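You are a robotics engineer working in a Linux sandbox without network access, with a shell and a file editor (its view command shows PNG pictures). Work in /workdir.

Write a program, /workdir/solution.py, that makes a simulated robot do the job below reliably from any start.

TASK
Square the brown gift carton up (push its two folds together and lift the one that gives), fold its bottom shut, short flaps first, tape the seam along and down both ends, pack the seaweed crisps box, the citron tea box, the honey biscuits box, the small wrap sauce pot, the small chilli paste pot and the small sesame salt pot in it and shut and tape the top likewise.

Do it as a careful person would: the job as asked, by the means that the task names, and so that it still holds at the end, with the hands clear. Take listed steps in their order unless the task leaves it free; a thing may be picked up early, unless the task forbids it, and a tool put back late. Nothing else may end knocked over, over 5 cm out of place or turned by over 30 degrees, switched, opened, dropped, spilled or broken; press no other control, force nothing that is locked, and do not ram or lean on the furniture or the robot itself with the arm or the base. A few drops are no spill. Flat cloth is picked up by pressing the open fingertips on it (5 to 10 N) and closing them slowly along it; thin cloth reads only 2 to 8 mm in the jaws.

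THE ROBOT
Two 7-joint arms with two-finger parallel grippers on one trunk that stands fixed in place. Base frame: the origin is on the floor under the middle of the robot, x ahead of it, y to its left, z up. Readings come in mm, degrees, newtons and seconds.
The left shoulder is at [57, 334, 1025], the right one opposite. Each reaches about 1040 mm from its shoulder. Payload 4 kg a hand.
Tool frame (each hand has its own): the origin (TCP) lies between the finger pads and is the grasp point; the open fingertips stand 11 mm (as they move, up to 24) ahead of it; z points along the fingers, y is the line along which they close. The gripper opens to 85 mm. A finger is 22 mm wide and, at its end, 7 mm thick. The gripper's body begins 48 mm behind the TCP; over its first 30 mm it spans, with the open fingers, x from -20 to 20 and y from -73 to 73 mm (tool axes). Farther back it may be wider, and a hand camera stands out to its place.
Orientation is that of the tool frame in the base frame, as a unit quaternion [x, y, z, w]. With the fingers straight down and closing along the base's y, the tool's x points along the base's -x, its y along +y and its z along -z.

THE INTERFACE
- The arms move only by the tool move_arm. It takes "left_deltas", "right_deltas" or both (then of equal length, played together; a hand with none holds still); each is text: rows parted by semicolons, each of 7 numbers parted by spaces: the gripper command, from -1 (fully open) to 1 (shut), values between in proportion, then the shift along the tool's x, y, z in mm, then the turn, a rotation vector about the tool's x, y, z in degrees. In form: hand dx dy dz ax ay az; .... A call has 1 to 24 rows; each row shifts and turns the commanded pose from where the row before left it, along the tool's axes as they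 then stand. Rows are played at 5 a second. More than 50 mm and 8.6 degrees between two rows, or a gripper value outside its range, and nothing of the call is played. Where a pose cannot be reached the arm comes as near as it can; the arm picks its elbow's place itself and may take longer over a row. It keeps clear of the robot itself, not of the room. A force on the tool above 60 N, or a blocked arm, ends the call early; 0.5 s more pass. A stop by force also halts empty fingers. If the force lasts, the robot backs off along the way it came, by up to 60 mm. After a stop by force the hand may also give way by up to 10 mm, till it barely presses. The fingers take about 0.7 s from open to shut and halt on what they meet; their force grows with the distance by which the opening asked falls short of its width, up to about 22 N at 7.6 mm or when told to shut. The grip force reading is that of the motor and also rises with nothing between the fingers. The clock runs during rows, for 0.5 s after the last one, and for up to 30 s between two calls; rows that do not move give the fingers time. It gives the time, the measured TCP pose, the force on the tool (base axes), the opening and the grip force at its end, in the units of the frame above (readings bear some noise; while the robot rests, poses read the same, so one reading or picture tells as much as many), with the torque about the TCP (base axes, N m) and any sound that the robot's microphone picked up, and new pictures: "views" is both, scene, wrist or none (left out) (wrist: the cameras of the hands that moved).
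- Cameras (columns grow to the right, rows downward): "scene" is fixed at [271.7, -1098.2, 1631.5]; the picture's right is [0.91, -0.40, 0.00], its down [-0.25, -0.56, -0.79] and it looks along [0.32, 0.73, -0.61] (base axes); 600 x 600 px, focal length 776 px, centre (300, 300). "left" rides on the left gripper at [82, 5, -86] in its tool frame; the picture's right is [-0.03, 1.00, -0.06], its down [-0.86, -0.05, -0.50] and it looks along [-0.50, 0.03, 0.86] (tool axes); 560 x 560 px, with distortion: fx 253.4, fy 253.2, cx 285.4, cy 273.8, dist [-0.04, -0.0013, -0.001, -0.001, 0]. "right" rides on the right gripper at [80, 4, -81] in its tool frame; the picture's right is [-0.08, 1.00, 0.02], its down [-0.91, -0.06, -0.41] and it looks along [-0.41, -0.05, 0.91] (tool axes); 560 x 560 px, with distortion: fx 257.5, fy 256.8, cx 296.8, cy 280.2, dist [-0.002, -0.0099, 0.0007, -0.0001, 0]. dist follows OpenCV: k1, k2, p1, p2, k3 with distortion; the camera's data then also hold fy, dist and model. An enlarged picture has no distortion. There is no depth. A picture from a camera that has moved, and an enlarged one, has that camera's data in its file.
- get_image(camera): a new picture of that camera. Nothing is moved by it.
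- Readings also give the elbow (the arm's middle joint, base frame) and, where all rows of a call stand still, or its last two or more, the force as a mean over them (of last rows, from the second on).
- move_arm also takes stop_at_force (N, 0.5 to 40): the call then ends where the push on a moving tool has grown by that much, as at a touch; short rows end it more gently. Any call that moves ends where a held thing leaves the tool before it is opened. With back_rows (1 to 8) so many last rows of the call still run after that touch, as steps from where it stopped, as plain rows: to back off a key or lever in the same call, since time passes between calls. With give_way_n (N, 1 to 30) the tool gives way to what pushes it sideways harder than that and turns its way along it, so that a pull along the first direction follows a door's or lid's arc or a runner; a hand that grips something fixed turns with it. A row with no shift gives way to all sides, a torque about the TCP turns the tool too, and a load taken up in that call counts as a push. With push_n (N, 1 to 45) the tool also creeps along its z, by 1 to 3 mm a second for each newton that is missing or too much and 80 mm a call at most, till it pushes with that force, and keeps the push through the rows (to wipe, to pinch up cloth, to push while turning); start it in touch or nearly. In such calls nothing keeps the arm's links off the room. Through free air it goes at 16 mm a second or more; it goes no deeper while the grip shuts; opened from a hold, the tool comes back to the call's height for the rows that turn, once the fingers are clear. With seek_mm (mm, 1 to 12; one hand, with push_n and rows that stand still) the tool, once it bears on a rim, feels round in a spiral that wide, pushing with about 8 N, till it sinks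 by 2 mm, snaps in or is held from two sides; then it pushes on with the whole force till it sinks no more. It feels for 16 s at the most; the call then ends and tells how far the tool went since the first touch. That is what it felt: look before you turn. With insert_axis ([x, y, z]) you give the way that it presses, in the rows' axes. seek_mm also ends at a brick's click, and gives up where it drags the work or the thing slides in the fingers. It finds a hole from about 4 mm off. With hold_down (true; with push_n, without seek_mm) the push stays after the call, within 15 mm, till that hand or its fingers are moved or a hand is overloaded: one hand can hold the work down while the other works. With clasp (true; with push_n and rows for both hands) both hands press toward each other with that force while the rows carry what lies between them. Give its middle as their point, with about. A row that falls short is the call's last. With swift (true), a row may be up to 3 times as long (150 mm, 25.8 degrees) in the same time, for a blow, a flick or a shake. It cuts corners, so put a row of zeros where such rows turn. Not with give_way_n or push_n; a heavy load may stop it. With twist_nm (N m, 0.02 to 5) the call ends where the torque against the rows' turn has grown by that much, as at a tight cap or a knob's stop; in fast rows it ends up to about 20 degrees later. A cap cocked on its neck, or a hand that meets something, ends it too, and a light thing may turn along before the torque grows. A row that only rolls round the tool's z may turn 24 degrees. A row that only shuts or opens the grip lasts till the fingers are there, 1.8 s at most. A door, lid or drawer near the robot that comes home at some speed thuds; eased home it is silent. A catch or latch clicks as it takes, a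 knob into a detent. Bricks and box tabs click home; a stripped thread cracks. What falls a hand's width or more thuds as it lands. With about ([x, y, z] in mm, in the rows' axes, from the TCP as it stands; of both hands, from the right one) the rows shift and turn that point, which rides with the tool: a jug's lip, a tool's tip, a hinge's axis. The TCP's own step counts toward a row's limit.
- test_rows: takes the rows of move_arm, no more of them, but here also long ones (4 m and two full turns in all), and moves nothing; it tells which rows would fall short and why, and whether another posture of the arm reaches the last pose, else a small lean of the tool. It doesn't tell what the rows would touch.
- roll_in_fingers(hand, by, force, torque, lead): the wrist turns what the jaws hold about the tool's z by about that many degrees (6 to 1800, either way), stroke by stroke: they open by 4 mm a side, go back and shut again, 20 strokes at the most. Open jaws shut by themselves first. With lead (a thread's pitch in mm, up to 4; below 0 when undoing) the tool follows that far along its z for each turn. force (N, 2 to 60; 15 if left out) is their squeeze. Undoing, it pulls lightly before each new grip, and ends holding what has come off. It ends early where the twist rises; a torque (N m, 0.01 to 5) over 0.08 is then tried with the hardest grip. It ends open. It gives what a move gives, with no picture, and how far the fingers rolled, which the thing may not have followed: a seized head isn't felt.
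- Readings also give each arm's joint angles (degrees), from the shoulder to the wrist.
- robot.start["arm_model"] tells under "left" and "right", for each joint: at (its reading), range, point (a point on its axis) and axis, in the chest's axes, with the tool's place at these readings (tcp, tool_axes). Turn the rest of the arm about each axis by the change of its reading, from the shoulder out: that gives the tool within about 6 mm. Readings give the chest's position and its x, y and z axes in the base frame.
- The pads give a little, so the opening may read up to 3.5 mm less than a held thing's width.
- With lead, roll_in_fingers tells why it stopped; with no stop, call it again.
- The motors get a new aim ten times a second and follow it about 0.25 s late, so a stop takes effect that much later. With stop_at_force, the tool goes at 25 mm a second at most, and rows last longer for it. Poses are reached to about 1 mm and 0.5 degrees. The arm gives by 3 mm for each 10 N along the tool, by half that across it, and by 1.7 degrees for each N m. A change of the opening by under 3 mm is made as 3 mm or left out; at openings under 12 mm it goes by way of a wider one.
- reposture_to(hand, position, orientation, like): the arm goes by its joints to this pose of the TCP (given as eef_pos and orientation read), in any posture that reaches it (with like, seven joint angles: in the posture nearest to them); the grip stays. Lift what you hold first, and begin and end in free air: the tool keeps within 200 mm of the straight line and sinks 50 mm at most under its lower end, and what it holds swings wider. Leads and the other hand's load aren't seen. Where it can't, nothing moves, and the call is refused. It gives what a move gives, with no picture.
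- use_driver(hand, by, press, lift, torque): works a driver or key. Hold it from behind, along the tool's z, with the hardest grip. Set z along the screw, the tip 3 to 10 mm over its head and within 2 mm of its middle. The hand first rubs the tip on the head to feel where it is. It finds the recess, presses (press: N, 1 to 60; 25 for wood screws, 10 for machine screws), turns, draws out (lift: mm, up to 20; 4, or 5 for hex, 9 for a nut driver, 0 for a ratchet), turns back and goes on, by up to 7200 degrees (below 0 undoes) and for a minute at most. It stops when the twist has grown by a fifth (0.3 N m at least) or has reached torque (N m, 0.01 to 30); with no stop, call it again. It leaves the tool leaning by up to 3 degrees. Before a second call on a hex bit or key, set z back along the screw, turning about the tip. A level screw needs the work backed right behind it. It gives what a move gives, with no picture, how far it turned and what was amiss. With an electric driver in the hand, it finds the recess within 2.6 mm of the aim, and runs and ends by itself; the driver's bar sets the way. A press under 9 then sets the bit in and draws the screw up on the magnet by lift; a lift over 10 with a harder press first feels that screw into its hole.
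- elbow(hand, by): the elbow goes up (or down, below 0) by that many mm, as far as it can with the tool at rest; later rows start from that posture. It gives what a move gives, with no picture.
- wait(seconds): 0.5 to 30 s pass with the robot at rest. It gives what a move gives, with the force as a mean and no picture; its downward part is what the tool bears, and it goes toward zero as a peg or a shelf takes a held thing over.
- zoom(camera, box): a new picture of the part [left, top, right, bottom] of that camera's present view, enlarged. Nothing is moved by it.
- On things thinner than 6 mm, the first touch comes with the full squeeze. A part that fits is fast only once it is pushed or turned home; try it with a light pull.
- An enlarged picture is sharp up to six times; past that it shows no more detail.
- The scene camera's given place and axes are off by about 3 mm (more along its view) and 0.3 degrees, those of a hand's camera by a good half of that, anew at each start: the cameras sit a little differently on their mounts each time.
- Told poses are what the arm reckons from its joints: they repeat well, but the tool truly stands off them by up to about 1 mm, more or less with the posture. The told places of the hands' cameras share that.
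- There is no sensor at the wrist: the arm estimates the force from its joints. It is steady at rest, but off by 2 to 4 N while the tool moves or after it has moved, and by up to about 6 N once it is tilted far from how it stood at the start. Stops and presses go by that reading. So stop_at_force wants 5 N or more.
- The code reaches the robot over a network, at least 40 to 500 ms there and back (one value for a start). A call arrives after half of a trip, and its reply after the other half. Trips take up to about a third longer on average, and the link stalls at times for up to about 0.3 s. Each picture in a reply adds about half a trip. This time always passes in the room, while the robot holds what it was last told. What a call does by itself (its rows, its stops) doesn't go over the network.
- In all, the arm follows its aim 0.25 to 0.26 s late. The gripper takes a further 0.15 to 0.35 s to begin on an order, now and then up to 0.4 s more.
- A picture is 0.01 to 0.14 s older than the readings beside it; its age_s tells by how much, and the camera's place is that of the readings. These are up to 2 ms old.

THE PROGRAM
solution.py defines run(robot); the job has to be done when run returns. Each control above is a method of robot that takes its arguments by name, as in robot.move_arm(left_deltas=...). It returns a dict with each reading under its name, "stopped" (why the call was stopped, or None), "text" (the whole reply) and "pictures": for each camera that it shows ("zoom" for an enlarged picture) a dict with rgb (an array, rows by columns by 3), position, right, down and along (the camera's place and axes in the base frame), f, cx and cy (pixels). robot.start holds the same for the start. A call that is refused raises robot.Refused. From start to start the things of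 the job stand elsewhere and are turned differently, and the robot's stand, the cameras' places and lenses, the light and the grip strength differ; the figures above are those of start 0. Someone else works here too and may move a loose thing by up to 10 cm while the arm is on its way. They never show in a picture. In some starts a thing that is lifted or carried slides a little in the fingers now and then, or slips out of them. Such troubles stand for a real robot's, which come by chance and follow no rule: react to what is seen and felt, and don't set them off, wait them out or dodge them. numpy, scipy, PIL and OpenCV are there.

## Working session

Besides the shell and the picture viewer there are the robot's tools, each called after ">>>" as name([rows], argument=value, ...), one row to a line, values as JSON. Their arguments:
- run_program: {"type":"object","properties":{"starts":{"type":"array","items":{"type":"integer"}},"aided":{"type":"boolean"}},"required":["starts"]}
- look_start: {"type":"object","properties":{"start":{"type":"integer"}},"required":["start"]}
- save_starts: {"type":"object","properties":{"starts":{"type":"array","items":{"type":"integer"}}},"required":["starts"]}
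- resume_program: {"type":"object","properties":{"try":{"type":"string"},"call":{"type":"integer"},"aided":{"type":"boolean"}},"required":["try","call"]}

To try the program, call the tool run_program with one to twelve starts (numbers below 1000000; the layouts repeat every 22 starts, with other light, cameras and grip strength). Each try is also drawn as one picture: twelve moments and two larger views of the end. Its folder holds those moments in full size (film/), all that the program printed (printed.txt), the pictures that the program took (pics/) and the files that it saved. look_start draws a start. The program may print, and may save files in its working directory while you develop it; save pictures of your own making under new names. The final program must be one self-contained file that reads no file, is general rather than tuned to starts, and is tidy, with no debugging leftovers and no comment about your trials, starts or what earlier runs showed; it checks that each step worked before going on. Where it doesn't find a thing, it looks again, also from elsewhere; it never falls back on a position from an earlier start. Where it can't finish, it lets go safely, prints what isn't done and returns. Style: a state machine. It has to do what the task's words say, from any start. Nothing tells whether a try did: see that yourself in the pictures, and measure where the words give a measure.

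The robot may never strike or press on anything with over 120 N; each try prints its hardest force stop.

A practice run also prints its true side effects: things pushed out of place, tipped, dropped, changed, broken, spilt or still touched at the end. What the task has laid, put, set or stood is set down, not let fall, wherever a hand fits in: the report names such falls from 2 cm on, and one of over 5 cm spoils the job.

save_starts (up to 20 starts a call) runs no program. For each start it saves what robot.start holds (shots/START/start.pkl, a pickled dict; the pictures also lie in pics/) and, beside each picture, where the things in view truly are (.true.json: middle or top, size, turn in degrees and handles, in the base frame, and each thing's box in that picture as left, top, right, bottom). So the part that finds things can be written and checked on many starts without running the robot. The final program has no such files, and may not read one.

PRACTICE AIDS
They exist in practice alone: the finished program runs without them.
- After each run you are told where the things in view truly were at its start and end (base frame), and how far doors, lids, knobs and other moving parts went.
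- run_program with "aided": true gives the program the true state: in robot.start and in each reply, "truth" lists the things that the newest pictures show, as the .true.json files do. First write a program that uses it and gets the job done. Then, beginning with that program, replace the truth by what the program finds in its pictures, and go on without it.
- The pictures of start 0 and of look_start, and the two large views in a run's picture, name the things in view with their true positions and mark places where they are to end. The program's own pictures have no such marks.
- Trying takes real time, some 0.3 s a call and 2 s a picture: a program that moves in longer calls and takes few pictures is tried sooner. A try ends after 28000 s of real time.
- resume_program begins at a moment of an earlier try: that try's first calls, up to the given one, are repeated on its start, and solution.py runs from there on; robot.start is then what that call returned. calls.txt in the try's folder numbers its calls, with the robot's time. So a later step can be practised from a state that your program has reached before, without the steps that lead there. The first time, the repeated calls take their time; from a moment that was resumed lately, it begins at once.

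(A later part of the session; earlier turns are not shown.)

```bash
cd /workdir && sed -n 1,330p src/f_job.py
```

```text
# ---------------------------------------------------------------- the job

FOLD_CONTACT = {'left': (9, 3.7), 'right': (20, 9.3)}
FOLD_LEANS, FOLD_GAP = (20, 32, 44), 7
TAPE_WAY = ((175, 30, -56), (120, -38, -56), (120, 15, -30), (100, 12, 5), (-95, 12, 5), (-125, 15, 45),
            (-120, -38, 80), (-125, -50, 30), (-190, 60, 30))
CANTS = 0, -10, 10


def fold_pose(flat, hand, lean, gap=0):
    """Shut fingers with one corner at the crease of a fold; pushed flat, the fold would only jam."""
    out, away = SIDE[hand] * flat.axes[:, 0], flat.axes[:, 1]
    slope, height = FOLD_CONTACT[hand]
    axes = frame((-UP * cosd(slope) - out * sind(slope)) * cosd(lean) + away * sind(lean), out * cosd(slope) - UP * sind(slope))
    corner = axes @ (-11, -7 * np.sign(axes[2, 1]), fingertip(0))
    return flat.at(SIDE[hand] * (185 + gap), 0, height) - corner, axes


def swung(flat, corner):
    """How far the right fold has swung from where it lay when the carton is opened to this angle."""
    proud = CARD * min(1, corner / 60)
    return flat.axes @ (160 * cosd(corner) + proud * sind(corner) - 160, 0, 160 * sind(corner) - proud * cosd(corner) - 5.6)


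class Job(Bench):
    """The states of the work. Each gives the name of the next one."""

    def __init__(self, robot):
        super().__init__(robot)
        self.grip = self.cant = self.gun_home = self.way_back = None
        self.guesses, self.taped = [], 0

    # ---- looking

    def survey(self):
        rig, views = self.rig, []
        unknown = [block((900, 0, 440), (1100, 3000, 880)), block((1100, 0, 900), (660, 3000, 300))]
        for hand, across in (('right', -560), ('right', -290), ('left', 200), ('left', -20)):
            axes = leaning(unit(self.homeward(hand, np.array([560, across, 0])) - X), 27)
            pose = np.array([570, across, 1150]) - axes @ EYE, axes
            rig.approach(hand, [pose, pose], unknown)
            views.append(rig.view(hand))
        flat = FlatCarton((650, -280, 740), -95)
        flat.seek(views, (150, 320), 45, rise=True)
        _, y, z = flat.foot
        self.table, self.sign = Table((490, y, z), 0), Sign((880, y, z), -90)
        self.tray, self.gun, self.carton = Tray((680, y + 380, z), 0), Gun((700, y - 280, z), 0), flat
        for thing, reach, swing in ((self.table, (110, 0), 20), (self.sign, (130, 220), 45), (self.tray, 170, 90), (self.gun, 170, 70)):
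            thing.seek(views, reach, swing)
        for thing in self.things():
            if thing.score < thing.SURE:
                raise Trouble('the %s is not to be found' % thing.NAME)
        self.table.ends = [(thing.foot - self.table.foot) @ self.table.axes[:, 1] + more for thing, more in ((self.gun, -170), (self.tray, 400))]
        self.find_all_goods([])
        return 'make_room'

    def inspect(self):
        """See how the carton stands, and go on with what is due."""
        if isinstance(self.carton, Carton):
            self.carton.let_go()
        carton = self.carton = self.locate(self.guesses + [self.carton])
        self.guesses = []
        if isinstance(carton, FlatCarton):
            return 'make_room'
        if carton.lying:
            return 'square_up' if carton.angle['corner'] < 79 and not self.taped else 'roll_over'
        if carton.sealed:
            return 'check_tape' if self.taped == carton.floored else 'roll_over'
        if carton.floored and len(self.packed) < 6:
            return 'count_goods'
        if carton.angle['near'] > 20:
            return 'press_flaps' if carton.angle['far'] > 25 else 'fold_long_flaps'
        return 'fold_short_flaps'

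    # ---- squaring up

    def make_room(self):
        """Slide the flat carton to where both hands can get at its folds."""
        rig, flat = self.rig, self.carton
        places = places_round(flat, 80, 10, flat.yaw + steps(-30, 30, 5))
        change = places - np.append(flat.foot, flat.yaw)
        solids, rim = self.solids(flat, self.table), outline(flat.shape()[0], 25)[::2, :4] * (1, 1, 0, 0) + (0, 0, 12, 0)
        merit = -norm(change * (0.04, 0.04, 0, 0.1)) - 6 * change.any(1) - 0.5 * np.maximum(np.abs(places[:, 3] + 88) - 14, 0)
        merit += np.minimum(self.inward(at_places([(-185, 0, 0, 0), (15, -48, 0, 0), (185, 0, 0, 0)], places)).min(1) - 85, 0)
        for share in (0.5, 1):
            merit += 3 * np.minimum(gap_to_solids(at_places(rim, places - (1 - share) * change), solids) - 8, 0)
        for hand in HANDS:
            merits = []
            for lean in FOLD_LEANS:
                pose = fold_pose(FlatCarton((0, 0, 0), 0), hand, lean, FOLD_GAP)
                gap = gap_to_solids(at_places(carried(hand_balls(0), *pose), places), solids)
                merits.append(2 * np.minimum(gap - 9, 0) - 0.4 * self.strain(hand, [backed(pose, 310)[0]], places))
            merit += np.max(merits, 0)
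        change = change[merit.argmax()]
        if merit.max() < -25 and not self.gun_home:
            return 'draw_gun_aside'
        if not change.any():
            return 'open_up'

        def way(tilt, swing):
            axes = leaning(self.homeward('right', flat.foot, swing), tilt)
            ends = [touching(flat.at(0, 0, 12) + share * change[:3], turn(UP, share * change[3]) @ axes, -UP, 85) for share in (0, 1)]
            return [shifted(ends[0], 130 * UP), *ends, shifted(ends[1], 60 * UP)]

        choice = self.plan('right', way, ((15, 30), (0, 30, -30)), solids, width=85)
        self.reach('right', way(*choice), 85)
        self.confirm(flat, 'right')
        _, start, end, off = way(*choice)
        self.guesses = [moved(flat, flat.foot + change[:3], flat.yaw + change[3])]
        rig.go('right', shifted(start, 6 * UP))
        rig.bear('right', -UP, 4)
        rig.go('right', shifted(end, rig.aim['right'][0] - start[0]), step=6, twist=2, rest=2)
        rig.go('right', off, step=10)
        return 'inspect'

    def draw_gun_aside(self):
        """Slide the tape gun a little away from the carton; it goes back to its place after the taping."""
        rig, flat, grip = self.rig, self.carton, Gun.grip(25)
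        self.grasp_gun(grip)
        home = self.gun
        aside = moved(home, home.foot + 35 * flat.axes[:, 0], home.yaw + np.clip(flat.yaw + 90 - home.yaw, -20, 20))
        above, down = aside.way_down(grip, self.cant)
        rig.go('right', down, step=4, twist=2)
        self.release('right', 50)
        self.gun, self.gun_home = aside, home
        rig.go('right', above, step=15)
        return 'inspect'

    def drift(self):
        """How far the carton is best moved along while it opens, to have room and reach for squaring it."""
        flat, drifts = self.carton, steps(-90, 50, 10)
        places = np.array([(*flat.at(drift, 0, 0), flat.yaw) for drift in drifts])
        overhang = [(-185 - out, y, 0.87 * out, CARD) for out in (15, 30, 45, 60) for y in steps(-126, 126, 30)]
        fingers = carried(hand_balls(0), *fold_pose(FlatCarton((0, 0, 0), 0), 'left', FOLD_LEANS[1], FOLD_GAP))
        halo = at_places(np.vstack([overhang, fingers, (205, -15, 70, 30), (-275, -50, 35, 5)]), places)
        merit = 2 * np.minimum(gap_to_solids(halo, self.solids(flat, self.table)) - 20, 0) - 0.01 * np.abs(drifts)
        merit += np.minimum(self.inward(at_places([(15, -116, 0, 0)], places))[:, 0] - 18, 0)
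        return drifts[np.argmax(merit - 0.2 * self.strain('left', [(-70, -375, 190)], places))] * flat.axes[:, 0]

    def open_up(self):
        """Push the two folds together, and lift the right one as it gives."""
        rig, flat, drift = self.rig, self.carton, self.drift()

        def way(hand, lean):
            poses = [shifted(fold_pose(flat, hand, lean, FOLD_GAP), height * UP) for height in (90, 14)]
            for corner in (2, 4, 6, 8, 11, 14, 18, 22, *range(27, 73, 5)):
                squeeze = np.interp(corner, (2, 8, 22, 40), (21, 21, 9, 4))
                offset = np.interp(corner, (22, 72), (0, 1)) * drift + (hand == 'right') * swung(flat, corner)
                poses.append(shifted(fold_pose(flat, hand, lean, -squeeze), offset))
            return poses

        leans, solids = {}, self.solids(flat, self.table)
        for hand in HANDS[::-1]:
            leans[hand] = self.plan(hand, way, ((hand,), FOLD_LEANS), solids, wanted=8)[1]
            self.reach(hand, way(hand, leans[hand]), 0, alone=hand == 'right')
        self.confirm(flat, *HANDS, rise=True)
        paths, errors = {hand: way(hand, leans[hand]) for hand in HANDS}, {}
        rig.move({hand: paths[hand][1:2] for hand in HANDS}, step=15)
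        for hand, (slope, height) in FOLD_CONTACT.items():
            sunk = paths[hand][1][0][2] - rig.touch(hand, -35 * UP)[0][2]
            errors[hand] = 14 + height - 22 * sind(slope) - sunk
            paths[hand] = [shifted(pose, errors[hand] * UP) for pose in paths[hand]]
            rig.go(hand, shifted(paths[hand][1], -13.5 * UP))
        if abs(errors['left'] - errors['right']) > 4.5:
            raise Trouble('a hand came down on something else than the table')
        error = flat.foot[2] + np.mean(list(errors.values())) - self.table.foot[2]
        flat.foot[2] = self.table.foot[2]
        for thing in self.things():
            thing.foot = thing.foot + error * UP
        self.guesses = [Carton(flat.at(80 * cosd(corner) - 80, 0, 0) + drift, flat.yaw, corner) for corner in (24, 14, 34)]
        rig.move({hand: paths[hand][2:10] for hand in HANDS}, step=3)
        rig.move({hand: paths[hand][10:] for hand in HANDS}, step=8, rest=10)
        back = [shifted(paths['right'][-1], swung(flat, corner) - swung(flat, 72)) for corner in range(67, 26, -5)]
        rig.go('right', *back, shifted(back[-1], 12 * flat.axes[:, 0]), shifted(back[-1], 12 * flat.axes[:, 0] + 90 * UP), step=12)
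        rig.shift('left', -11 * flat.axes[:, 0])
        rig.shift('left', 110 * UP)
        return 'inspect'

    def square_up(self):
        """The creases spring back by half, so pin the carton by its lowest flap and bend them far past square."""
        rig, carton = self.rig, self.carton
        first = carton.angle['corner']

        def pin(tilt, swing, roll):
            toward = heading(carton.yaw - 90 + swing)
            pose = touching(carton.at(40 - 80 * cosd(carton.angle['corner']), -116, CARD), leaning(toward, tilt, roll), -UP)
            return [shifted(pose, 90 * toward + 60 * UP), shifted(pose, 35 * toward + 14 * UP), shifted(pose, 8 * UP), pose]

        def pushed(lean, corner):
            flat = FlatCarton(carton.at(80 - 80 * cosd(carton.angle['corner']), 0, 0), carton.yaw)
            down = -flat.axes @ (cosd(max(corner, 70)), 0, sind(max(corner, 70)))
            return shifted(fold_pose(flat, 'right', lean), swung(flat, corner) + 14 * down)

        def push(lean):
            start = shifted(pushed(lean, first), 18 * carton.axes[:, 0])
            return [shifted(start, 90 * UP), start] + [pushed(lean, corner) for corner in steps(first + 5, 138, 6)]

        lean, = self.plan('right', push, (FOLD_LEANS,), self.solids(carton))
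        self.reach('right', push(lean), 0, others=rig.swept('left', pin(52, -25, 270)))
        others = rig.swept('right', push(lean), rig.posture('right'))
        choice = self.plan('left', pin, ((52, 58, 46), (-10, -25, 5, -40), (270, 90)), self.solids(carton, self.table), others=others)
        self.reach('left', pin(*choice), 0, alone=False, others=others)
        self.confirm(carton, *HANDS)
        rig.go('left', *pin(*choice)[1:3], step=15)
        rig.bear('left', -UP, 6)
        self.guesses = [Carton(carton.at(80 * (cosd(corner) - cosd(first)), 0, 0), carton.yaw, corner) for corner in (86, 74, 62, 50)]
        swing_back = [pushed(lean, corner) for corner in steps(135, 66, 6)]
        rig.go('right', *push(lean)[1:], step=16, rest=5)
        rig.go('right', *swing_back, *swing_back[::-1], pushed(lean, 139), step=16, rest=10)
        rig.go('right', *swing_back, shifted(swing_back[-1], 80 * UP), step=16)
        rig.go('left', *pin(*choice)[2::-1], step=15)
        return 'inspect'

    # ---- turning the carton

    def work_site(self):
        """A place near the carton with room all round, which both arms reach well."""
        places = places_round(self.carton, 130, 10, steps(-90, -70, 5))
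        hands = [(172 * s, y, 62, 36) for s in (-1, 1) for y in (-50, 0, 40)] + [(195 * s, -50, 25, 8) for s in (-1, 1)]
        body = [(x, y, z, 10) for x in steps(-108, 108, 54) for y, z in ((-126, 10), (0, 10), (126, 10), (160, 130))]
        solids = self.solids(self.carton, self.table, self.gun) + (self.gun_home or self.gun).solids()
        merit = 1.5 * np.minimum(gap_to_solids(at_places(hands + body, places), solids) - 18, 0)
        merit += 2 * np.minimum(self.inward(at_places([(-108, -84, 0, 0), (108, -84, 0, 0)], places)).min(1) - 35, 0)
        merit -= 0.4 * self.strain('left', [(-390, 17, 230), (-300, 0, 420), (-100, -200, 430)], places)
        merit -= 0.4 * self.strain('right', [(370, 30, 300), (-400, -280, 220), (-80, 0, 520), (0, -280, 410)], places)
        merit -= norm((places - np.append(self.carton.foot, self.carton.yaw)) * (0.02, 0.02, 0, 0.05))
        return places[merit.argmax()]

    def roll_over(self):
        """Clasp the carton between the hands and give it a quarter turn, the side toward the robot going up."""
        rig, before, site = self.rig, self.carton, self.work_site()
        corner = before.angle['corner'] if before.lying else 180 - before.angle['corner']
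        after = Carton(site[:3], site[3], corner, not before.lying, self.taped > 0)

        def clasp(hand, rise, stance, lean, rolled, lift, gap):
            share, (cone, facing) = rolled / 90, stance
            middle = before.foot + share * (after.foot - before.foot)
            middle[2] += before.height() * cosd(rolled) + after.height() * sind(rolled) + lift
            body = turn(UP, before.yaw + share * (after.yaw - before.yaw)) @ turn(X, -rolled)
            toward = turn(X, -lean) @ -Y
            tool = frame(-SIDE[hand] * X * cosd(cone) - toward * sind(cone), facing * toward)
            return middle + body @ ((SIDE[hand] * (108.5 + gap), 0, rise) - tool @ (11 * facing, 0, fingertip(30))), body @ tool

        def way(*choice):
            stages = [(0, 70, 45), (0, 0, 14), (0, 0, -8), *[(rolled, 22, -8) for rolled in range(0, 91, 10)],
                      (90, 0, -8), (90, 0, 12), (90, 70, 35)]
            return [clasp(*choice, *stage) for stage in stages]

        plans = []
        for rise in (0, 16):
            ranges = (rise,), ((35, 1), (42, 1), (48, 1), (48, -1), (55, -1)), (15, 5, 25, -5)
            plans.append([rig.best(hand, way, ((hand,), *ranges), self.solids(before), 30) for hand in HANDS])
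            if min(merit for _, merit in plans[-1]) > -12:
                break
        plan = max(plans, key=lambda plan: plan[0][1] + plan[1][1])
        if min(merit for _, merit in plan) < WORST_MERIT:
            raise Trouble('the hands have no room or reach to turn the carton')
        for choice, _ in plan[::-1]:
            self.reach(choice[0], way(*choice), 30, alone=choice[0] == 'right')
        self.confirm(before, *HANDS)
        self.guesses = [after]
        for part, step in ((slice(1, 2), 15), (slice(2, 3), 4), (slice(3, -3), 10), (slice(-3, -1), 4), (slice(-1, None), 15)):
            rig.move({choice[0]: way(*choice)[part] for choice, _ in plan}, step=step, twist=4)
        return 'inspect'

    # ---- folding the flaps

    def combing(self, side, along, tilt, roll):
        """Poses in which the open hand folds a flap with one finger, to end astride of it and the opposite one."""
        carton, poses = self.carton, []
        out = -carton.on_flap(side, 0, 0)[1]
        crease = np.cross(UP, out)
        axes = leaning(-crease, tilt, roll)
        corner = axes @ (-11 * np.clip(axes[2, 0] * 99, -1, 1), 0, fingertip(85)) + 42.5 * out
        last = 64 if side in SHORT_FLAPS else 39
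        for angle in np.linspace(carton.angle[side], 90, 10):
            radius = np.interp(angle, (0, 70), (62, last))
            poses.append((carton.on_flap(side, angle, radius)[0] + along * crease - corner, axes))
        return [shifted(poses[0], 90 * UP + 20 * out), shifted(poses[0], 20 * out)] + poses

    def fold_short_flaps(self):
        """Each hand folds one, so that the pushes cancel; the right hand then keeps both down."""
        rig, carton = self.rig, self.carton

        def poking(tilt, swing, roll):
            axes, poses = leaning(heading(carton.yaw + 180 + swing), tilt, roll), []
            for angle in np.linspace(carton.angle['left'], 90, 10):
                point, push = carton.on_flap('left', angle, np.interp(angle, (40, 90), (62, 42)))
                poses.append(touching(point + 15 * carton.axes[:, 1], axes, push))
            return [shifted(poses[0], 70 * UP - 70 * carton.axes[:, 0]), shifted(poses[0], -16 * carton.axes[:, 0])] + poses

        solids = self.solids(carton) + carton.sides(*LONG_FLAPS)
        right = self.plan('right', self.combing, (('right',), (15,), (8, 15, 2), (0, 180)), solids, width=85)
        self.reach('right', self.combing(*right), 85)
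        left = self.plan('left', poking, ((62, 70, 54), (0, 12, 24), (0, 180, 90, 270)), solids + carton.sides('left')[:1],
                         others=rig.swept('right', self.combing(*right)[:7], rig.posture('right')))
        self.reach('left', poking(*left), 0, alone=False)
        self.confirm(carton, *HANDS)
        paths = {'left': poking(*left), 'right': self.combing(*right)}
        rig.move({hand: paths[hand][1:2] for hand in HANDS})
        rig.move({hand: paths[hand][2:8] for hand in HANDS}, step=9)
        for hand in HANDS:
            rig.go(hand, *paths[hand][8:], shifted(paths[hand][-1], -3 * UP), step=9)
            carton.angle[hand] = 90
            self.expect(hand, paths[hand][-1], 'a short flap does not go down')
        rig.shift('left', 50 * UP - 90 * carton.axes[:, 0])
        return 'fold_long_flaps'

    def fold_long_flaps(self):
        """The left hand turns the near one in and holds the carton by it, while the right hand folds the far one."""
        rig, carton = self.rig, self.carton
        right, away, _ = carton.axes.T

        def pinching(lean, roll):
            poses = []
            for angle in steps(carton.angle['near'], 62, 8):
                point, push = carton.on_flap('near', angle, 62)
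                up = np.cross(right, push)
                poses.append((point + push * CARD / 2 - 100 * right, frame(right * sind(lean) - up * cosd(lean), up) @ turn(UP, roll)))
            return [backed(poses[0], 75)] + poses + [shifted(poses[-1], -45 * right), shifted(poses[-1], 40 * UP - 80 * right)]

        def hooking(along, tilt, swing, roll):
            axes, poses = leaning(heading(carton.yaw - 90 + swing), tilt, roll), []
            for angle in range(0, 91, 10):
                edge, push = carton.on_flap('far', angle, FLAP)[0], carton.on_flap('far', max(angle, tilt), 0)[1]
                below = np.interp(angle, (30, 90), (14, 42)) * np.cross(right, push)
                poses.append(touching(edge + below + along * right, axes, push))
            return [shifted(poses[0], 45 * UP + 12 * away), shifted(poses[0], 12 * away)] + poses

        pinch = self.plan('left', pinching, ((70, 78, 60, 86, 50), (0, 180)), self.solids(carton), others=rig.balls('right'))
```

```bash
cd /workdir && sed -n 330,640p src/f_job.py
```

```text
        pinch = self.plan('left', pinching, ((70, 78, 60, 86, 50), (0, 180)), self.solids(carton), others=rig.balls('right'))
        self.reach('left', pinching(*pinch), 40, alone=False)
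        self.confirm(carton, *HANDS)
        rig.go('left', pinching(*pinch)[1], step=15)
        rig.jaws(left=0)
        rig.go('left', *pinching(*pinch)[2:-2], twist=4)
        carton.angle['near'] = 60
        rig.go('right', backed(rig.aim['right'], 120))
        ranges = (-30, 0), (25, 35, 45), (0, 25, -25), (0, 180)
        hook = self.plan('right', hooking, ranges, self.solids(carton) + carton.sides('near'), others=rig.balls('left'))
        self.reach('right', hooking(*hook), 0, alone=False)
        rig.go('right', *hooking(*hook)[1:], hooking(40, *hook[1:])[-1], step=9)
        rig.bear('right', -UP, 8)
        rig.jaws(left=14)
        rig.go('left', *pinching(*pinch)[-2:], step=12)
        carton.angle.update(near=30, far=90)
        ranges = ('near',), (-62,), (42, 50, 34, 58), (180, 0)
        comb = self.plan('left', self.combing, ranges, self.solids(carton), width=85, others=rig.balls('right'))
        self.reach('left', self.combing(*comb), 85, alone=False)
        rig.go('left', *self.combing(*comb)[1:], step=9)
        rig.bear('left', -UP, 10)
        carton.angle['near'] = 90
        self.expect('left', self.combing(*comb)[-1], 'the long flaps do not lie flat')
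        rig.go('right', backed(rig.aim['right'], 70))
        return 'take_gun'

    def press_flaps(self):
        """Long flaps that were shut before are pressed down together, from above."""
        rig, carton = self.rig, self.carton

        def way(tilt, roll):
            pose = self.combing('near', -62, tilt, roll)[-1]
            return [shifted(pose, 120 * UP), pose]

        choice = self.plan('left', way, ((42, 50, 34, 58), (180, 0)), self.solids(carton), width=85)
        self.reach('left', way(*choice), 85)
        rig.go('left', way(*choice)[1], step=8)
        for depth in (10,) if carton.sealed else (18, 12):
            rig.bear('left', -UP, depth)
        carton.angle.update(near=90, far=90)
        self.expect('left', way(*choice)[1], 'the long flaps do not lie flat')
        return 'take_gun'

    # ---- taping

    def gun_pose(self, along, height, lean, grip):
        """The hand's pose that puts the roller's middle over the seam; lean swings the handle to the left."""
        position, axes = grip
        gun = self.carton.axes @ np.column_stack([(sind(lean), 0, -cosd(lean)), (cosd(lean), 0, sind(lean)), -Y])
        return self.carton.top(along, 0, height) + gun @ (position - Gun.ROLLER), gun @ axes

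    def grasp_gun(self, grip):
        choice = self.plan('right', self.gun.way_down, ((grip,), CANTS), self.solids(self.gun, self.table), width=50, fussy=6)
        self.reach('right', self.gun.way_down(*choice), 50, alone=False)
        self.confirm(self.gun, 'right')
        self.rig.creep('right', self.gun.way_down(*choice)[1])
        self.take('right', self.gun, 22)
        self.grip, self.cant = choice

    def take_gun(self):
        rig = self.rig

        def taping(tilt):
            return [self.gun_pose(*stage, Gun.grip(tilt)) for stage in TAPE_WAY]

        def merit(tilt):
            solids = self.solids(self.gun, self.table)
            picking = rig.best('right', self.gun.way_down, ((Gun.grip(tilt),), CANTS), solids, 50, fussy=6)[1]
            return picking + sum(rig.best('right', taping, ((tilt + droop,),), solids, 22)[1] for droop in (0, 9)) - abs(tilt - 22)

        self.grasp_gun(Gun.grip(max((22, 17, 12, 27), key=merit)))
        rig.shift('right', 110 * UP, step=10)
        return 'tape'

    def tape(self):
        """Up the right wall, along the seam and down the left wall; the left hand steadies the carton."""
        rig, carton = self.rig, self.carton
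        right, wall, top = carton.axes[:, 0], 108.5 + Gun.ROLLER_RADIUS, Gun.ROLLER_RADIUS
        self.reach('right', [self.gun_pose(*stage, self.grip) for stage in TAPE_WAY], alone=False, others=NO_BALLS)
        grip = Gun.seen_grip(rig.view('right', masked=False), rig.pose('right'), self.grip)
        roller = grip[1].T @ (Gun.ROLLER - grip[0])

        def lead(*stages, **options):
            rig.go('right', *[self.gun_pose(*stage, grip) for stage in stages], **options)

        def roll(push, depth, stroke):
            rig.bear('right', push, depth, roller)
            rig.shift('right', stroke, step=4)

        lead((wall + 25, -38, -56))
        lead((wall, -38, -56), step=5)
        roll(-right, 8, 31 * UP)
        lead((wall + 6, -7, -56), (wall + 3, top + 6, -30), (99, top + 8, 5), (99, top + 4, 5), (99, top, 5), step=8, twist=5)
        roll(-UP, 6, -119 * right)
        self.guesses = [deepcopy(carton)]
        self.guesses[0].sealed = True
        rig.shift('left', 60 * UP - 20 * right, step=10)
        self.park('left')
        roll(-UP, 6, -75 * right)
        lead((-95, top + 8, 5), (-wall - 6, top + 8, 45), (-wall - 8, -7, 80), step=8, twist=5)

        def steady(along, across, tilt, swing, roll):
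            pose = touching(carton.top(along, across), leaning(self.homeward('left', carton.foot, swing), tilt, roll), -UP, 30)
            return [shifted(pose, 70 * UP), shifted(pose, 3 * UP)]

        ranges = (-15, -45, -70, 20), (-20, -50), (35, 45, 27), (0, -20, 20, -40), (0, 180)
        if rig.best('left', steady, ranges, self.solids(carton), 30, 25, rig.balls('right'))[1] < WORST_MERIT:
            rig.call('elbow', hand='right', by=60)
        choice = self.plan('left', steady, ranges, self.solids(carton), width=30, wanted=25, others=rig.balls('right'))
        self.reach('left', steady(*choice), 30, alone=False)
        rig.go('left', steady(*choice)[1], step=10)
        rig.bear('left', -UP, 11)
        lead((-wall, -7, 80), step=4)
        roll(right, 9, -31 * UP)
        lead((-wall - 3, -38, 80), step=4)
        rig.go('left', steady(*choice)[0], step=10)
        self.park('left')
        lead((-wall - 3, -50, 55), (-wall - 3, -50, 30), (-wall - 60, -40, 30), step=6, twist=3)
        lead(TAPE_WAY[-1])
        return 'stow_gun'

    def stow_gun(self):
        rig, home = self.rig, self.gun_home or self.gun
        above, down = home.way_down(self.grip, self.cant)
        self.reach('right', [above, down], alone=False)
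        rig.go('right', shifted(down, 6 * UP), step=6)
        rig.touch('right', -25 * UP)
        self.release('right', 50)
        self.gun, self.gun_home = home, None
        rig.go('right', above, step=15)
        return 'inspect'

    def check_tape(self):
        carton, views = self.carton, []
        for hand in HANDS[::-1]:
            swing = carton.yaw - 90 + 65 * SIDE[hand] - yaw_of(self.homeward(hand, carton.foot))
            views.append(self.gaze(hand, carton.top(), 150, swing, (48, 56, 42)))
        if min(carton.tape_contrast(views)) < 0.15:
            print('The tape does not cover the seam and both ends; taping again.')
            return 'press_flaps'
        self.taped += 1
        return 'finish' if carton.floored else 'roll_over'

    # ---- packing

    def handling(self, hand, good, width, azimuths, tilt, lift, but):
        """The best way down to the good with this grip, as a function, and its merit."""
        def way(azimuth):
            pose = good.at(0, 0, 31), good.axes @ leaning(heading(azimuth), tilt)
            return [shifted(pose, lift * UP), pose]

        solids = self.solids(but, self.table)
        choice, merit = self.rig.best(hand, way, (azimuths,), solids, width + 11, wanted=7, fussy=0)
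        return lambda: way(*choice), merit

    def transfer_plan(self, hand, good, start, end, lift):
        """Merit, width, way to the start and way to the end of the best grip for moving the good."""
        plans = [(-np.inf,)]
        for (rank, tilt), (width, azimuths) in product(enumerate((10, -12, 18, 0, 30, -20, 40)), good.GRIPS):
            if max(plan[0] for plan in plans) < -5 - rank:
                put, merit = self.handling(hand, end, width, azimuths, tilt, lift, good)
                if merit > WORST_MERIT:
                    fetch, more = self.handling(hand, start, width, azimuths, tilt, 80, good)
                    plans.append((merit + more - rank, width, fetch, put))
        return max(plans, key=lambda plan: plan[0])

    def relay_spots(self, good):
        """Free places on the table between the two arms, the most promising first."""
        places = places_round(self.carton, 330, 15, (0,))
        gap = gap_to_solids(at_places([(0, 0, 20, 45), (0, 0, 125, 80)], places), self.solids(self.table, good))
        merit = np.minimum(gap - 25, 0) + 2 * np.minimum(self.inward(places) - 60, 0)
        for hand, easy in (('left', 760), ('right', 660)):
            merit -= 0.3 * np.maximum(norm(places[:, :2] - self.rig.arm[hand].shoulder[:2]) - easy, 0)
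        for _ in range(4):
            foot = places[merit.argmax(), :3]
            merit[norm(places[:, :3] - foot) < 40] = -np.inf
            for swing in (0, -35, 35, 90) if good.SWING else (0,):
                yield moved(good, foot, yaw_of(self.homeward('right', foot)) + 90 + swing)

    def count_goods(self):
        self.find_all_goods([good.foot for good in self.goods if norm(good.foot - self.tray.foot) > 130])
        return 'pack'

    def pack(self):
        """The pots go in first and the boxes on top of them; what neither hand can bring alone is passed on over the table."""
        layer, index = divmod(len(self.packed), 3)
        kind, spacing = ((Pot, 58), (Box, 53))[layer]
        slot = kind(self.carton.at((-1, 1, 0)[index] * spacing, 0, 2 * CARD + layer * Pot.HEIGHT), self.carton.yaw + 90)
        lift = 190 - layer * Pot.HEIGHT
        goods = sorted((good for good in self.goods if isinstance(good, kind)), key=lambda good: good.foot[1])

        def plans():
            for good in goods:
                for hand in HANDS[::-1]:
                    yield *self.transfer_plan(hand, good, good, slot, lift), hand, good, slot
                for spot in self.relay_spots(good):
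                    onward = self.transfer_plan('right', good, spot, slot, lift)[0]
                    if onward > WORST_MERIT:
                        merit, *rest = self.transfer_plan('left', good, good, spot, 80)
                        yield min(merit, onward - 3), *rest, 'left', good, spot

        best = (-np.inf,)
        for tried, plan in enumerate(plans()):
            best = max(best, plan, key=lambda plan: plan[0])
            if best[0] > -14 - 2 * tried:
                break
        if best[0] < WORST_MERIT:
            raise Trouble('the hands have no room or reach for the next %s' % kind.NAME)
        self.transfer(*best[1:])
        if best[-1] is slot:
            self.goods.remove(best[-2])
            self.packed.append(slot)
        return 'pack' if self.goods else 'inspect'

    def transfer(self, width, fetch, put, hand, good, end):
        rig = self.rig
        self.reach(hand, fetch(), min(85, width + 13))
        self.confirm(good, hand)
        rig.creep(hand, fetch()[1])
        self.take(hand, good, width)
        self.way_back = fetch()
        rig.go(hand, fetch()[0], step=15)
        self.set_down(hand, put())
        good.foot, good.yaw = end.foot, end.yaw

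    def set_down(self, hand, way):
        """A box is held too lightly for its touch to be felt."""
        rig = self.rig
        self.reach(hand, way)
        rig.go(hand, shifted(way[1], 45 * UP), step=15)
        if isinstance(self.held[hand], Box):
            rig.creep(hand, way[1])
        else:
            rig.creep(hand, shifted(way[1], 8 * UP))
            rig.touch(hand, -21 * UP)
        self.release(hand, rig.width(hand) + 8)
        rig.go(hand, way[0], step=15)

    # ---- ending and recovering

    def finish(self):
        for hand in HANDS:
            self.park(hand)

    def put_down(self):
        """Set down whatever is still held, and note where anything was lost."""
        rig = self.rig
        for hand, thing in list(self.held.items()):
            if not len(rig.load[hand]):
                self.gun_home = self.gun_home or (deepcopy(thing) if thing is self.gun else None)
                thing.foot = np.append(rig.pose(hand)[0][:2], thing.foot[2])
                self.release(hand, min(85, rig.opening[hand] + 10))
            elif thing is self.gun:
                self.withdraw(hand)
                self.stow_gun()
            else:
                self.withdraw(hand)
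                self.set_down(hand, self.way_back)

    def recover(self, state):
        """Get the hands free and clear after a Trouble; gives the state from which to try again."""
        rig = self.rig
        if state == 'survey':
            return state
        if state == 'fold_long_flaps' and rig.opening['left'] < 1:
            rig.jaws(left=14)
        if state != 'take_gun':
            self.withdraw('left')
        self.put_down()
        self.withdraw('right')
        if state in ('draw_gun_aside', 'take_gun', 'tape', 'stow_gun'):
            self.gun = self.locate([self.gun], ('right',))
        return state if state == 'take_gun' else 'inspect'

    def undone(self):
        squared = isinstance(self.carton, Carton) and self.carton.angle['corner'] >= 79
        parts = {'squaring the carton up': squared, 'shutting and taping its bottom': self.taped > 0,
                 'packing %d of the six goods' % (6 - len(self.packed)): len(self.packed) == 6,
                 'shutting and taping its top': self.taped > 1}
        return [part for part, done in parts.items() if not done]


def run(robot):
    job, state, failed, visits = Job(robot), 'survey', False, Counter()
    while state:
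        stage = state, job.taped, len(job.packed)
        visits[stage] += 1
        if visits[stage] > (20 if state == 'inspect' else 10):
            break
        try:
            state, failed = job.recover(state) if failed else getattr(job, state)(), False
        except (Trouble, robot.Refused) as trouble:
            print('Trouble in %s: %s' % (state, trouble))
            failed = True
    if state:
        for step in (job.put_down, lambda: job.withdraw('left'), lambda: job.withdraw('right')):
            with suppress(Trouble, robot.Refused):
                step()
    print('Not done: %s.' % '; '.join(job.undone()) if job.undone() else 'The carton is packed, shut and taped.')
```

```bash
cd /workdir && cat src/d_things.py
```

```text
# ---------------------------------------------------------------- the things

CARD, FLAP = 3.5, 81
SHORT_FLAPS, LONG_FLAPS = ('left', 'right'), ('near', 'far')


class Table(Thing):
    """The table: its foot point lies on the front edge of its top, and x points inward."""
    NAME, BLUR = 'table', 4
    ends = ()

    def shape(self):
        """Beyond either end of the work, other furniture may rise above the top."""
        return [block((400, 0, -40), (800, 2400, 80))] + [block((200, y + 400 * np.sign(y), 0), (1600, 800, 440)) for y in self.ends]

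    def screens(self):
        return []

    def edges(self):
        return line((0, -400, 0), (0, 550, 0), spacing=6)


class Tray(Thing):
    NAME, RADIUS, BLUR = 'tray', 170, 8

    def shape(self):
        return [block((0, 0, 2), (180, 250, 4))] + [block((87 * s, 0, 6), (6, 250, 12)) for s in (-1, 1)] + \
               [block((0, 122 * s, 6), (180, 6, 12)) for s in (-1, 1)]

    def screens(self):
        return []

    def edges(self):
        return np.vstack([line((90 * s, -110, 12), (90 * s, 110, 12)) for s in (-1, 1)] +
                         [line((-75, 125 * s, 12), (75, 125 * s, 12)) for s in (-1, 1)])


class Sign(Thing):
    """The instruction board behind the work: x runs along its lower edge, y away from its reader."""
    NAME, BLUR, SLOPE = 'instruction board', 8, turn(X, -26)

    def shape(self):
        return [block(self.SLOPE @ (0, 40, 150), (425, 80, 300), self.SLOPE)]

    def screens(self):
        return []

    def edges(self):
        rules = [line((x, 0, 0), (x, 0, 0) + self.SLOPE @ (0, 0, 120)) for x in (-209, -103, 0, 103, 209)]
        return np.vstack(rules + [line((-210, 0, 1), (210, 0, 1), spacing=6)])


class Gun(Thing):
    """The tape gun on its side: x runs from its handle to its nose."""
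    NAME, RADIUS, BLUR = 'tape gun', 170, 7
    ROLLER, ROLLER_RADIUS = np.array([141.5, -50.5, 32.0]), 12

    def shape(self):
        roll = [block((36, 10, 29), (105, 44, 58), turn(UP, yaw)) for yaw in (0, 45, 90, 135)]
        return roll + [block((-88, -16.5, 29), (130, 22, 34)), block((112, -32, 29), (84, 62, 58)),
                       block((-20, -17, 2), (56, 50, 4))]

    def middle(self):
        return self.at(0, 0, 40)

    @staticmethod
    def grip(tilt):
        """The pose of a hand on the handle, in the gun's own frame; its camera looks along the handle."""
        return np.array([-42, -16.5, 36]), leaning(-X, tilt, 180)

    @staticmethod
    def seen_grip(view, pose, grip):
        """The grip as the hand's camera shows it: the gun's weight turns it in the fingers, and it may slide."""
        sides = np.vstack([line(*[(x - 170, y, 38.5) for x in np.geomspace(30, 135, 21)]) for y in (-27.5, -5.5)])
        ends = [line((x, y, z), (x, y + 11, z), spacing=1) for x, y, z in ((-153, -22, 22), (-23, -22, 44), (-38, 10, 0))]
        edges = np.vstack([sides, *ends, circle((36, 10, 5), 52.5, 2)[50:75]])
        points = edges[:, :3] - grip[0]
        inward = -np.sign(points) * Y * (np.arange(len(edges)) < len(sides))[:, None]
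        red = np.clip(2 * np.log((view.rgb[..., 0] + 5) / (view.rgb[..., 1] + 5)), 0.6, 1.8)
        slips = np.array(list(product(steps(-4, 14, 3), (1,), steps(-6, 2, 2), (0,), steps(-14, 14, 1), (-1, 0, 1))))
        nudges = np.array(list(product(*[{0, -size, size} for size in (1, 0.7, 1, 0, 0.6, 0.4)])))
        to_base = grip[1] @ pose[1].T
        for blur in np.geomspace(1.2, 0.25, 7):
            spins = Rotation.from_rotvec(np.radians(slips[:, 3:])).as_matrix().transpose(0, 2, 1)
            inside, rim, outside = (pose[0] + ((points + s * blur * inward) @ spins + slips[:, None, :3]) @ to_base for s in (1, 0, -1))
            scores = view.read(red, inside) - view.read(red, outside) + view.match(rim, edges[:, 3:] @ spins @ to_base, blur)
            scores = scores.mean(1) - 0.006 * norm(slips)
            slip, spin = slips[scores.argmax()], spins[scores.argmax()]
            slips = np.vstack(slips[np.argsort(-scores)[:int(25 * blur)], None] + blur * nudges)
        Gun.note = slip, scores.max(), rim[scores.argmax()]
        if scores.max() < 0.35 or abs(slip[4]) > 12:
            raise Trouble('the tape gun has turned too far in the fingers')
        return grip[0] - spin @ slip[:3], spin @ grip[1]

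    def way_down(self, grip, cant):
        """The way to that pose; for more reach, the hand may cant sideways a little."""
        pose = self.at(*grip[0]), self.axes @ turn(X, cant) @ grip[1]
        return [shifted(pose, 110 * UP), pose]

    def balls(self):
        """They leave room for the nose to droop."""
        rim = [(*((36, 10, z) + 38 * heading(a)), 15) for a in range(0, 360, 30) for z in (15, 43)]
        nose = [(x, y, z, 12) for x, y in (self.ROLLER[:2], (120, -30), (98, -30)) for z in (-50, -20, 12, 46)]
        return np.array(rim + nose + [(x, -16.5, 29, 17) for x in (-140, -115, -90, -65)])

    def screens(self):
        return []

    def edges(self):
        handle = line((-151, -27, 43), (-25, -27, 43), (-25, -6, 43), (-151, -6, 43), (-151, -27, 43), spacing=5)
        return np.vstack([handle, circle((36, 10, 55), 52.5), circle((36, 10, 55), 37), circle((141.5, -50.5, 57), 12, 4)])


class Box(Thing):
    """One of the three boxes. A grip is a width and the yaws toward which the hand may lean with it."""
    NAME, RADIUS, SWING, BLUR, SURE, HEIGHT = 'box', 70, 90, 3, 0.3, 36
    GRIPS = ((46, (0, 180)), (72, (90, 270)))

    def shape(self):
        return [block((0, 0, 18), (72, 46, 36))]

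    def balls(self):
        return np.array([(x, y, z, 9) for x in (-29, 0, 29) for y in (-16, 16) for z in (9, 27)], float)

    def edges(self):
        return line(*[(36 * x, 23 * y, 36) for x, y in ((1, 1), (1, -1), (-1, -1), (-1, 1), (1, 1))], spacing=3)


class Pot(Thing):
    """One of the three pots."""
    NAME, RADIUS, SWING, BLUR, SURE, HEIGHT = 'pot', 60, 0, 3, 0.3, 36
    GRIPS = ((54, range(0, 360, 18)),)

    def shape(self):
        return [block((0, 0, 18), (53, 14, 36), turn(UP, yaw)) for yaw in range(0, 180, 45)]

    def balls(self):
        return np.array([(*(18 * heading(a) + z * UP), 9) for a in range(0, 360, 45) for z in (9, 27)])

    def edges(self):
        return circle((0, 0, 36), 27, spacing=3)


class FlatCarton(Thing):
    """The folded carton: x runs from its left fold to its right one, y toward its top flaps."""
    NAME, RADIUS, BLUR = 'flat carton', 230, 8

    def shape(self):
        return [block((0, 0, 6), (370, 252, 12))]

    def screens(self):
        return []

    def edges(self):
        parts = [line((-185, -42, 6), (-185, 42, 6)), line((185, -45, 12), (185, 45, 12))]
        for s in (-1, 1):
            parts.append(line((-182.5, 45 * s, 7), (-182.5, 123 * s, 7), (-27.5, 123 * s, 12.5), (-27.5, 45 * s, 12.5)))
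            parts.append(line((-22.5, 47 * s, 12.5), (-22.5, 126.5 * s, 12.5), (182.5, 126.5 * s, 12.5), (182.5, 47 * s, 12.5)))
        return np.vstack(parts)


class Carton(Thing):
    """The opened carton: x runs from its left wall to its right one.

    It stands with its working end up, or lies with that end toward the robot. Its angles are that of its
    corners and those of the flaps at the working end (0 is open, 90 shut); sealed says that this end has
    been taped, floored that the other one has.
    """
    NAME, RADIUS, SURE = 'carton', 190, 0.25

    def __init__(self, foot, yaw, corner=90, lying=True, floored=False):
        super().__init__(foot, yaw)
        self.lying, self.floored, self.sealed = lying, floored, False
        self.angle = dict.fromkeys(SHORT_FLAPS + LONG_FLAPS, 0)
        self.angle['corner'] = corner

    def height(self):
        """Height of the middle of the four walls."""
        if self.lying:
            return 80 * sind(self.angle['corner']) + CARD
        return 47 if self.floored else 126

    def middle(self):
        return self.at(0, 0, self.height())

    def top(self, x=0, y=0, z=0):
        """A point measured from the middle of the standing carton's shut upper end."""
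        return self.at(x, y, self.height() + 47 + z)

    def wall(self, side):
        """Middle, outward normal, length and height of a wall, measured from the middle of the four."""
        across, sign = heading(self.angle['corner']), 1 if side in ('right', 'far') else -1
        if side in SHORT_FLAPS:
            normal = sign * np.array([across[1], -across[0], 0])
            return sign * 105 * X + normal * CARD / 2, normal, 160, 83.2
        return sign * (80 * across + Y * CARD / 2), sign * Y, 210, 90.6

    def on_flap(self, side, angle, radius):
        """A point on the middle line of an upper flap's outer face, and the way that folds the flap."""
        middle, normal, _, height = self.wall(side)
        out, face = UP * cosd(angle) - normal * sind(angle), normal * cosd(angle) + UP * sind(angle)
        return self.middle() + self.axes @ (middle + UP * height / 2 + radius * out + face * CARD / 2), -self.axes @ face

    def panels(self, side):
        """A wall, its flap at the working end and its flap at the other end."""
        middle, normal, length, height = self.wall(side)
        along = np.array([-normal[1], normal[0], 0])
        solids = [block(middle, (CARD, length, height), np.column_stack([normal, along, UP]))]
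        for end, angle in ((UP, self.angle[side]), (-UP, 90 * self.floored)):
            out, face = end * cosd(angle) - normal * sind(angle), normal * cosd(angle) + end * sind(angle)
            solids.append(block(middle + end * height / 2 + out * FLAP / 2, (CARD, length - 5, FLAP), np.column_stack([face, along, out])))
        return placed(solids, self.height() * UP, np.column_stack([X, UP, -Y]) if self.lying else np.eye(3))

    def shape(self):
        return [solid for side in SHORT_FLAPS + LONG_FLAPS for solid in self.panels(side)]

    def edges(self):
        """The edges of the panels, but for creases that lie too flat to show."""
        top = self.height() + 47.5
        parts = [line((-108, y, top), (108, y, top)) for y in (-25, 25) if self.sealed]
        for side in SHORT_FLAPS + LONG_FLAPS:
            wall, *flaps = self.panels(side)
            edges = outline(wall, 13)
            height = (edges[:, :3] - wall.centre) @ wall.axes[:, 2] / wall.half[2]
            parts.append(edges[((height < 0.99) | (self.angle[side] > 25)) & ((height > -0.99) | self.floored)])
            for flap in flaps:
                edges = outline(flap)
                parts.append(edges[(edges[:, :3] - flap.centre) @ flap.axes[:, 2] > 1 - FLAP / 2])
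        return np.vstack(parts)

    def sides(self, *sides):
        return placed([solid for side in sides for solid in self.panels(side)], self.foot, self.axes)

    def balls(self):
        points = np.vstack([outline(solid, 38) for solid in self.shape()])[::4, :3]
        return np.column_stack([points, np.full(len(points), CARD)])

    def refine(self, views):
        for swing in (15, 4, 2):
            self.tune(views, 'corner', self.angle['corner'] + np.linspace(-swing, swing, 9), max(swing / 5, 1))
            for side in SHORT_FLAPS + LONG_FLAPS:
                if self.angle[side] < 85:
                    step = swing / 2 if self.angle[side] > 12 else min(swing / 2, 2)
                    self.tune(views, side, self.angle[side] + step * np.array([0, -1, 1, -2, 2]), max(step / 3, 1.2))
            self.settle(views, (max(swing / 5, 1), 1))

    def tape_contrast(self, views):
        """For spots along the seam and down both ends, how much they differ in colour from the card on either side."""
        spots = [((x, 0), (8, 0), UP) for x in steps(-92, 92, 21)]
        spots += [((108.5 * s, -depth), (0, 3), s * self.axes[:, 0]) for s in (-1, 1) for depth in (13, 32)]
        for middle, spread, normal in spots:
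            rows, contrasts = np.linspace(np.subtract(middle, spread), np.add(middle, spread), 7), [0]
            points = np.array([[self.top(x, y + dy, z) for x, z in rows for dy in steps(-10, 10, 2)] for y in (0, -43, 43)])
            for view in views:
                if unit(view.eye - points[0, 0]) @ normal > 0.15:
                    colours = np.median(np.log(view.read(view.rgb, points) + 5), 1)
                    contrasts.append(norm(colours[1:] - colours[0]).min())
            yield max(contrasts)

    def let_go(self):
        """Flaps that nothing holds spring back by about half; short ones stay down under a long one."""
        covered = max(self.angle[side] for side in LONG_FLAPS) > 25
        for side in () if self.sealed else LONG_FLAPS if covered else SHORT_FLAPS:
            self.angle[side] *= 0.58 if self.angle[side] > 59 else 1
```

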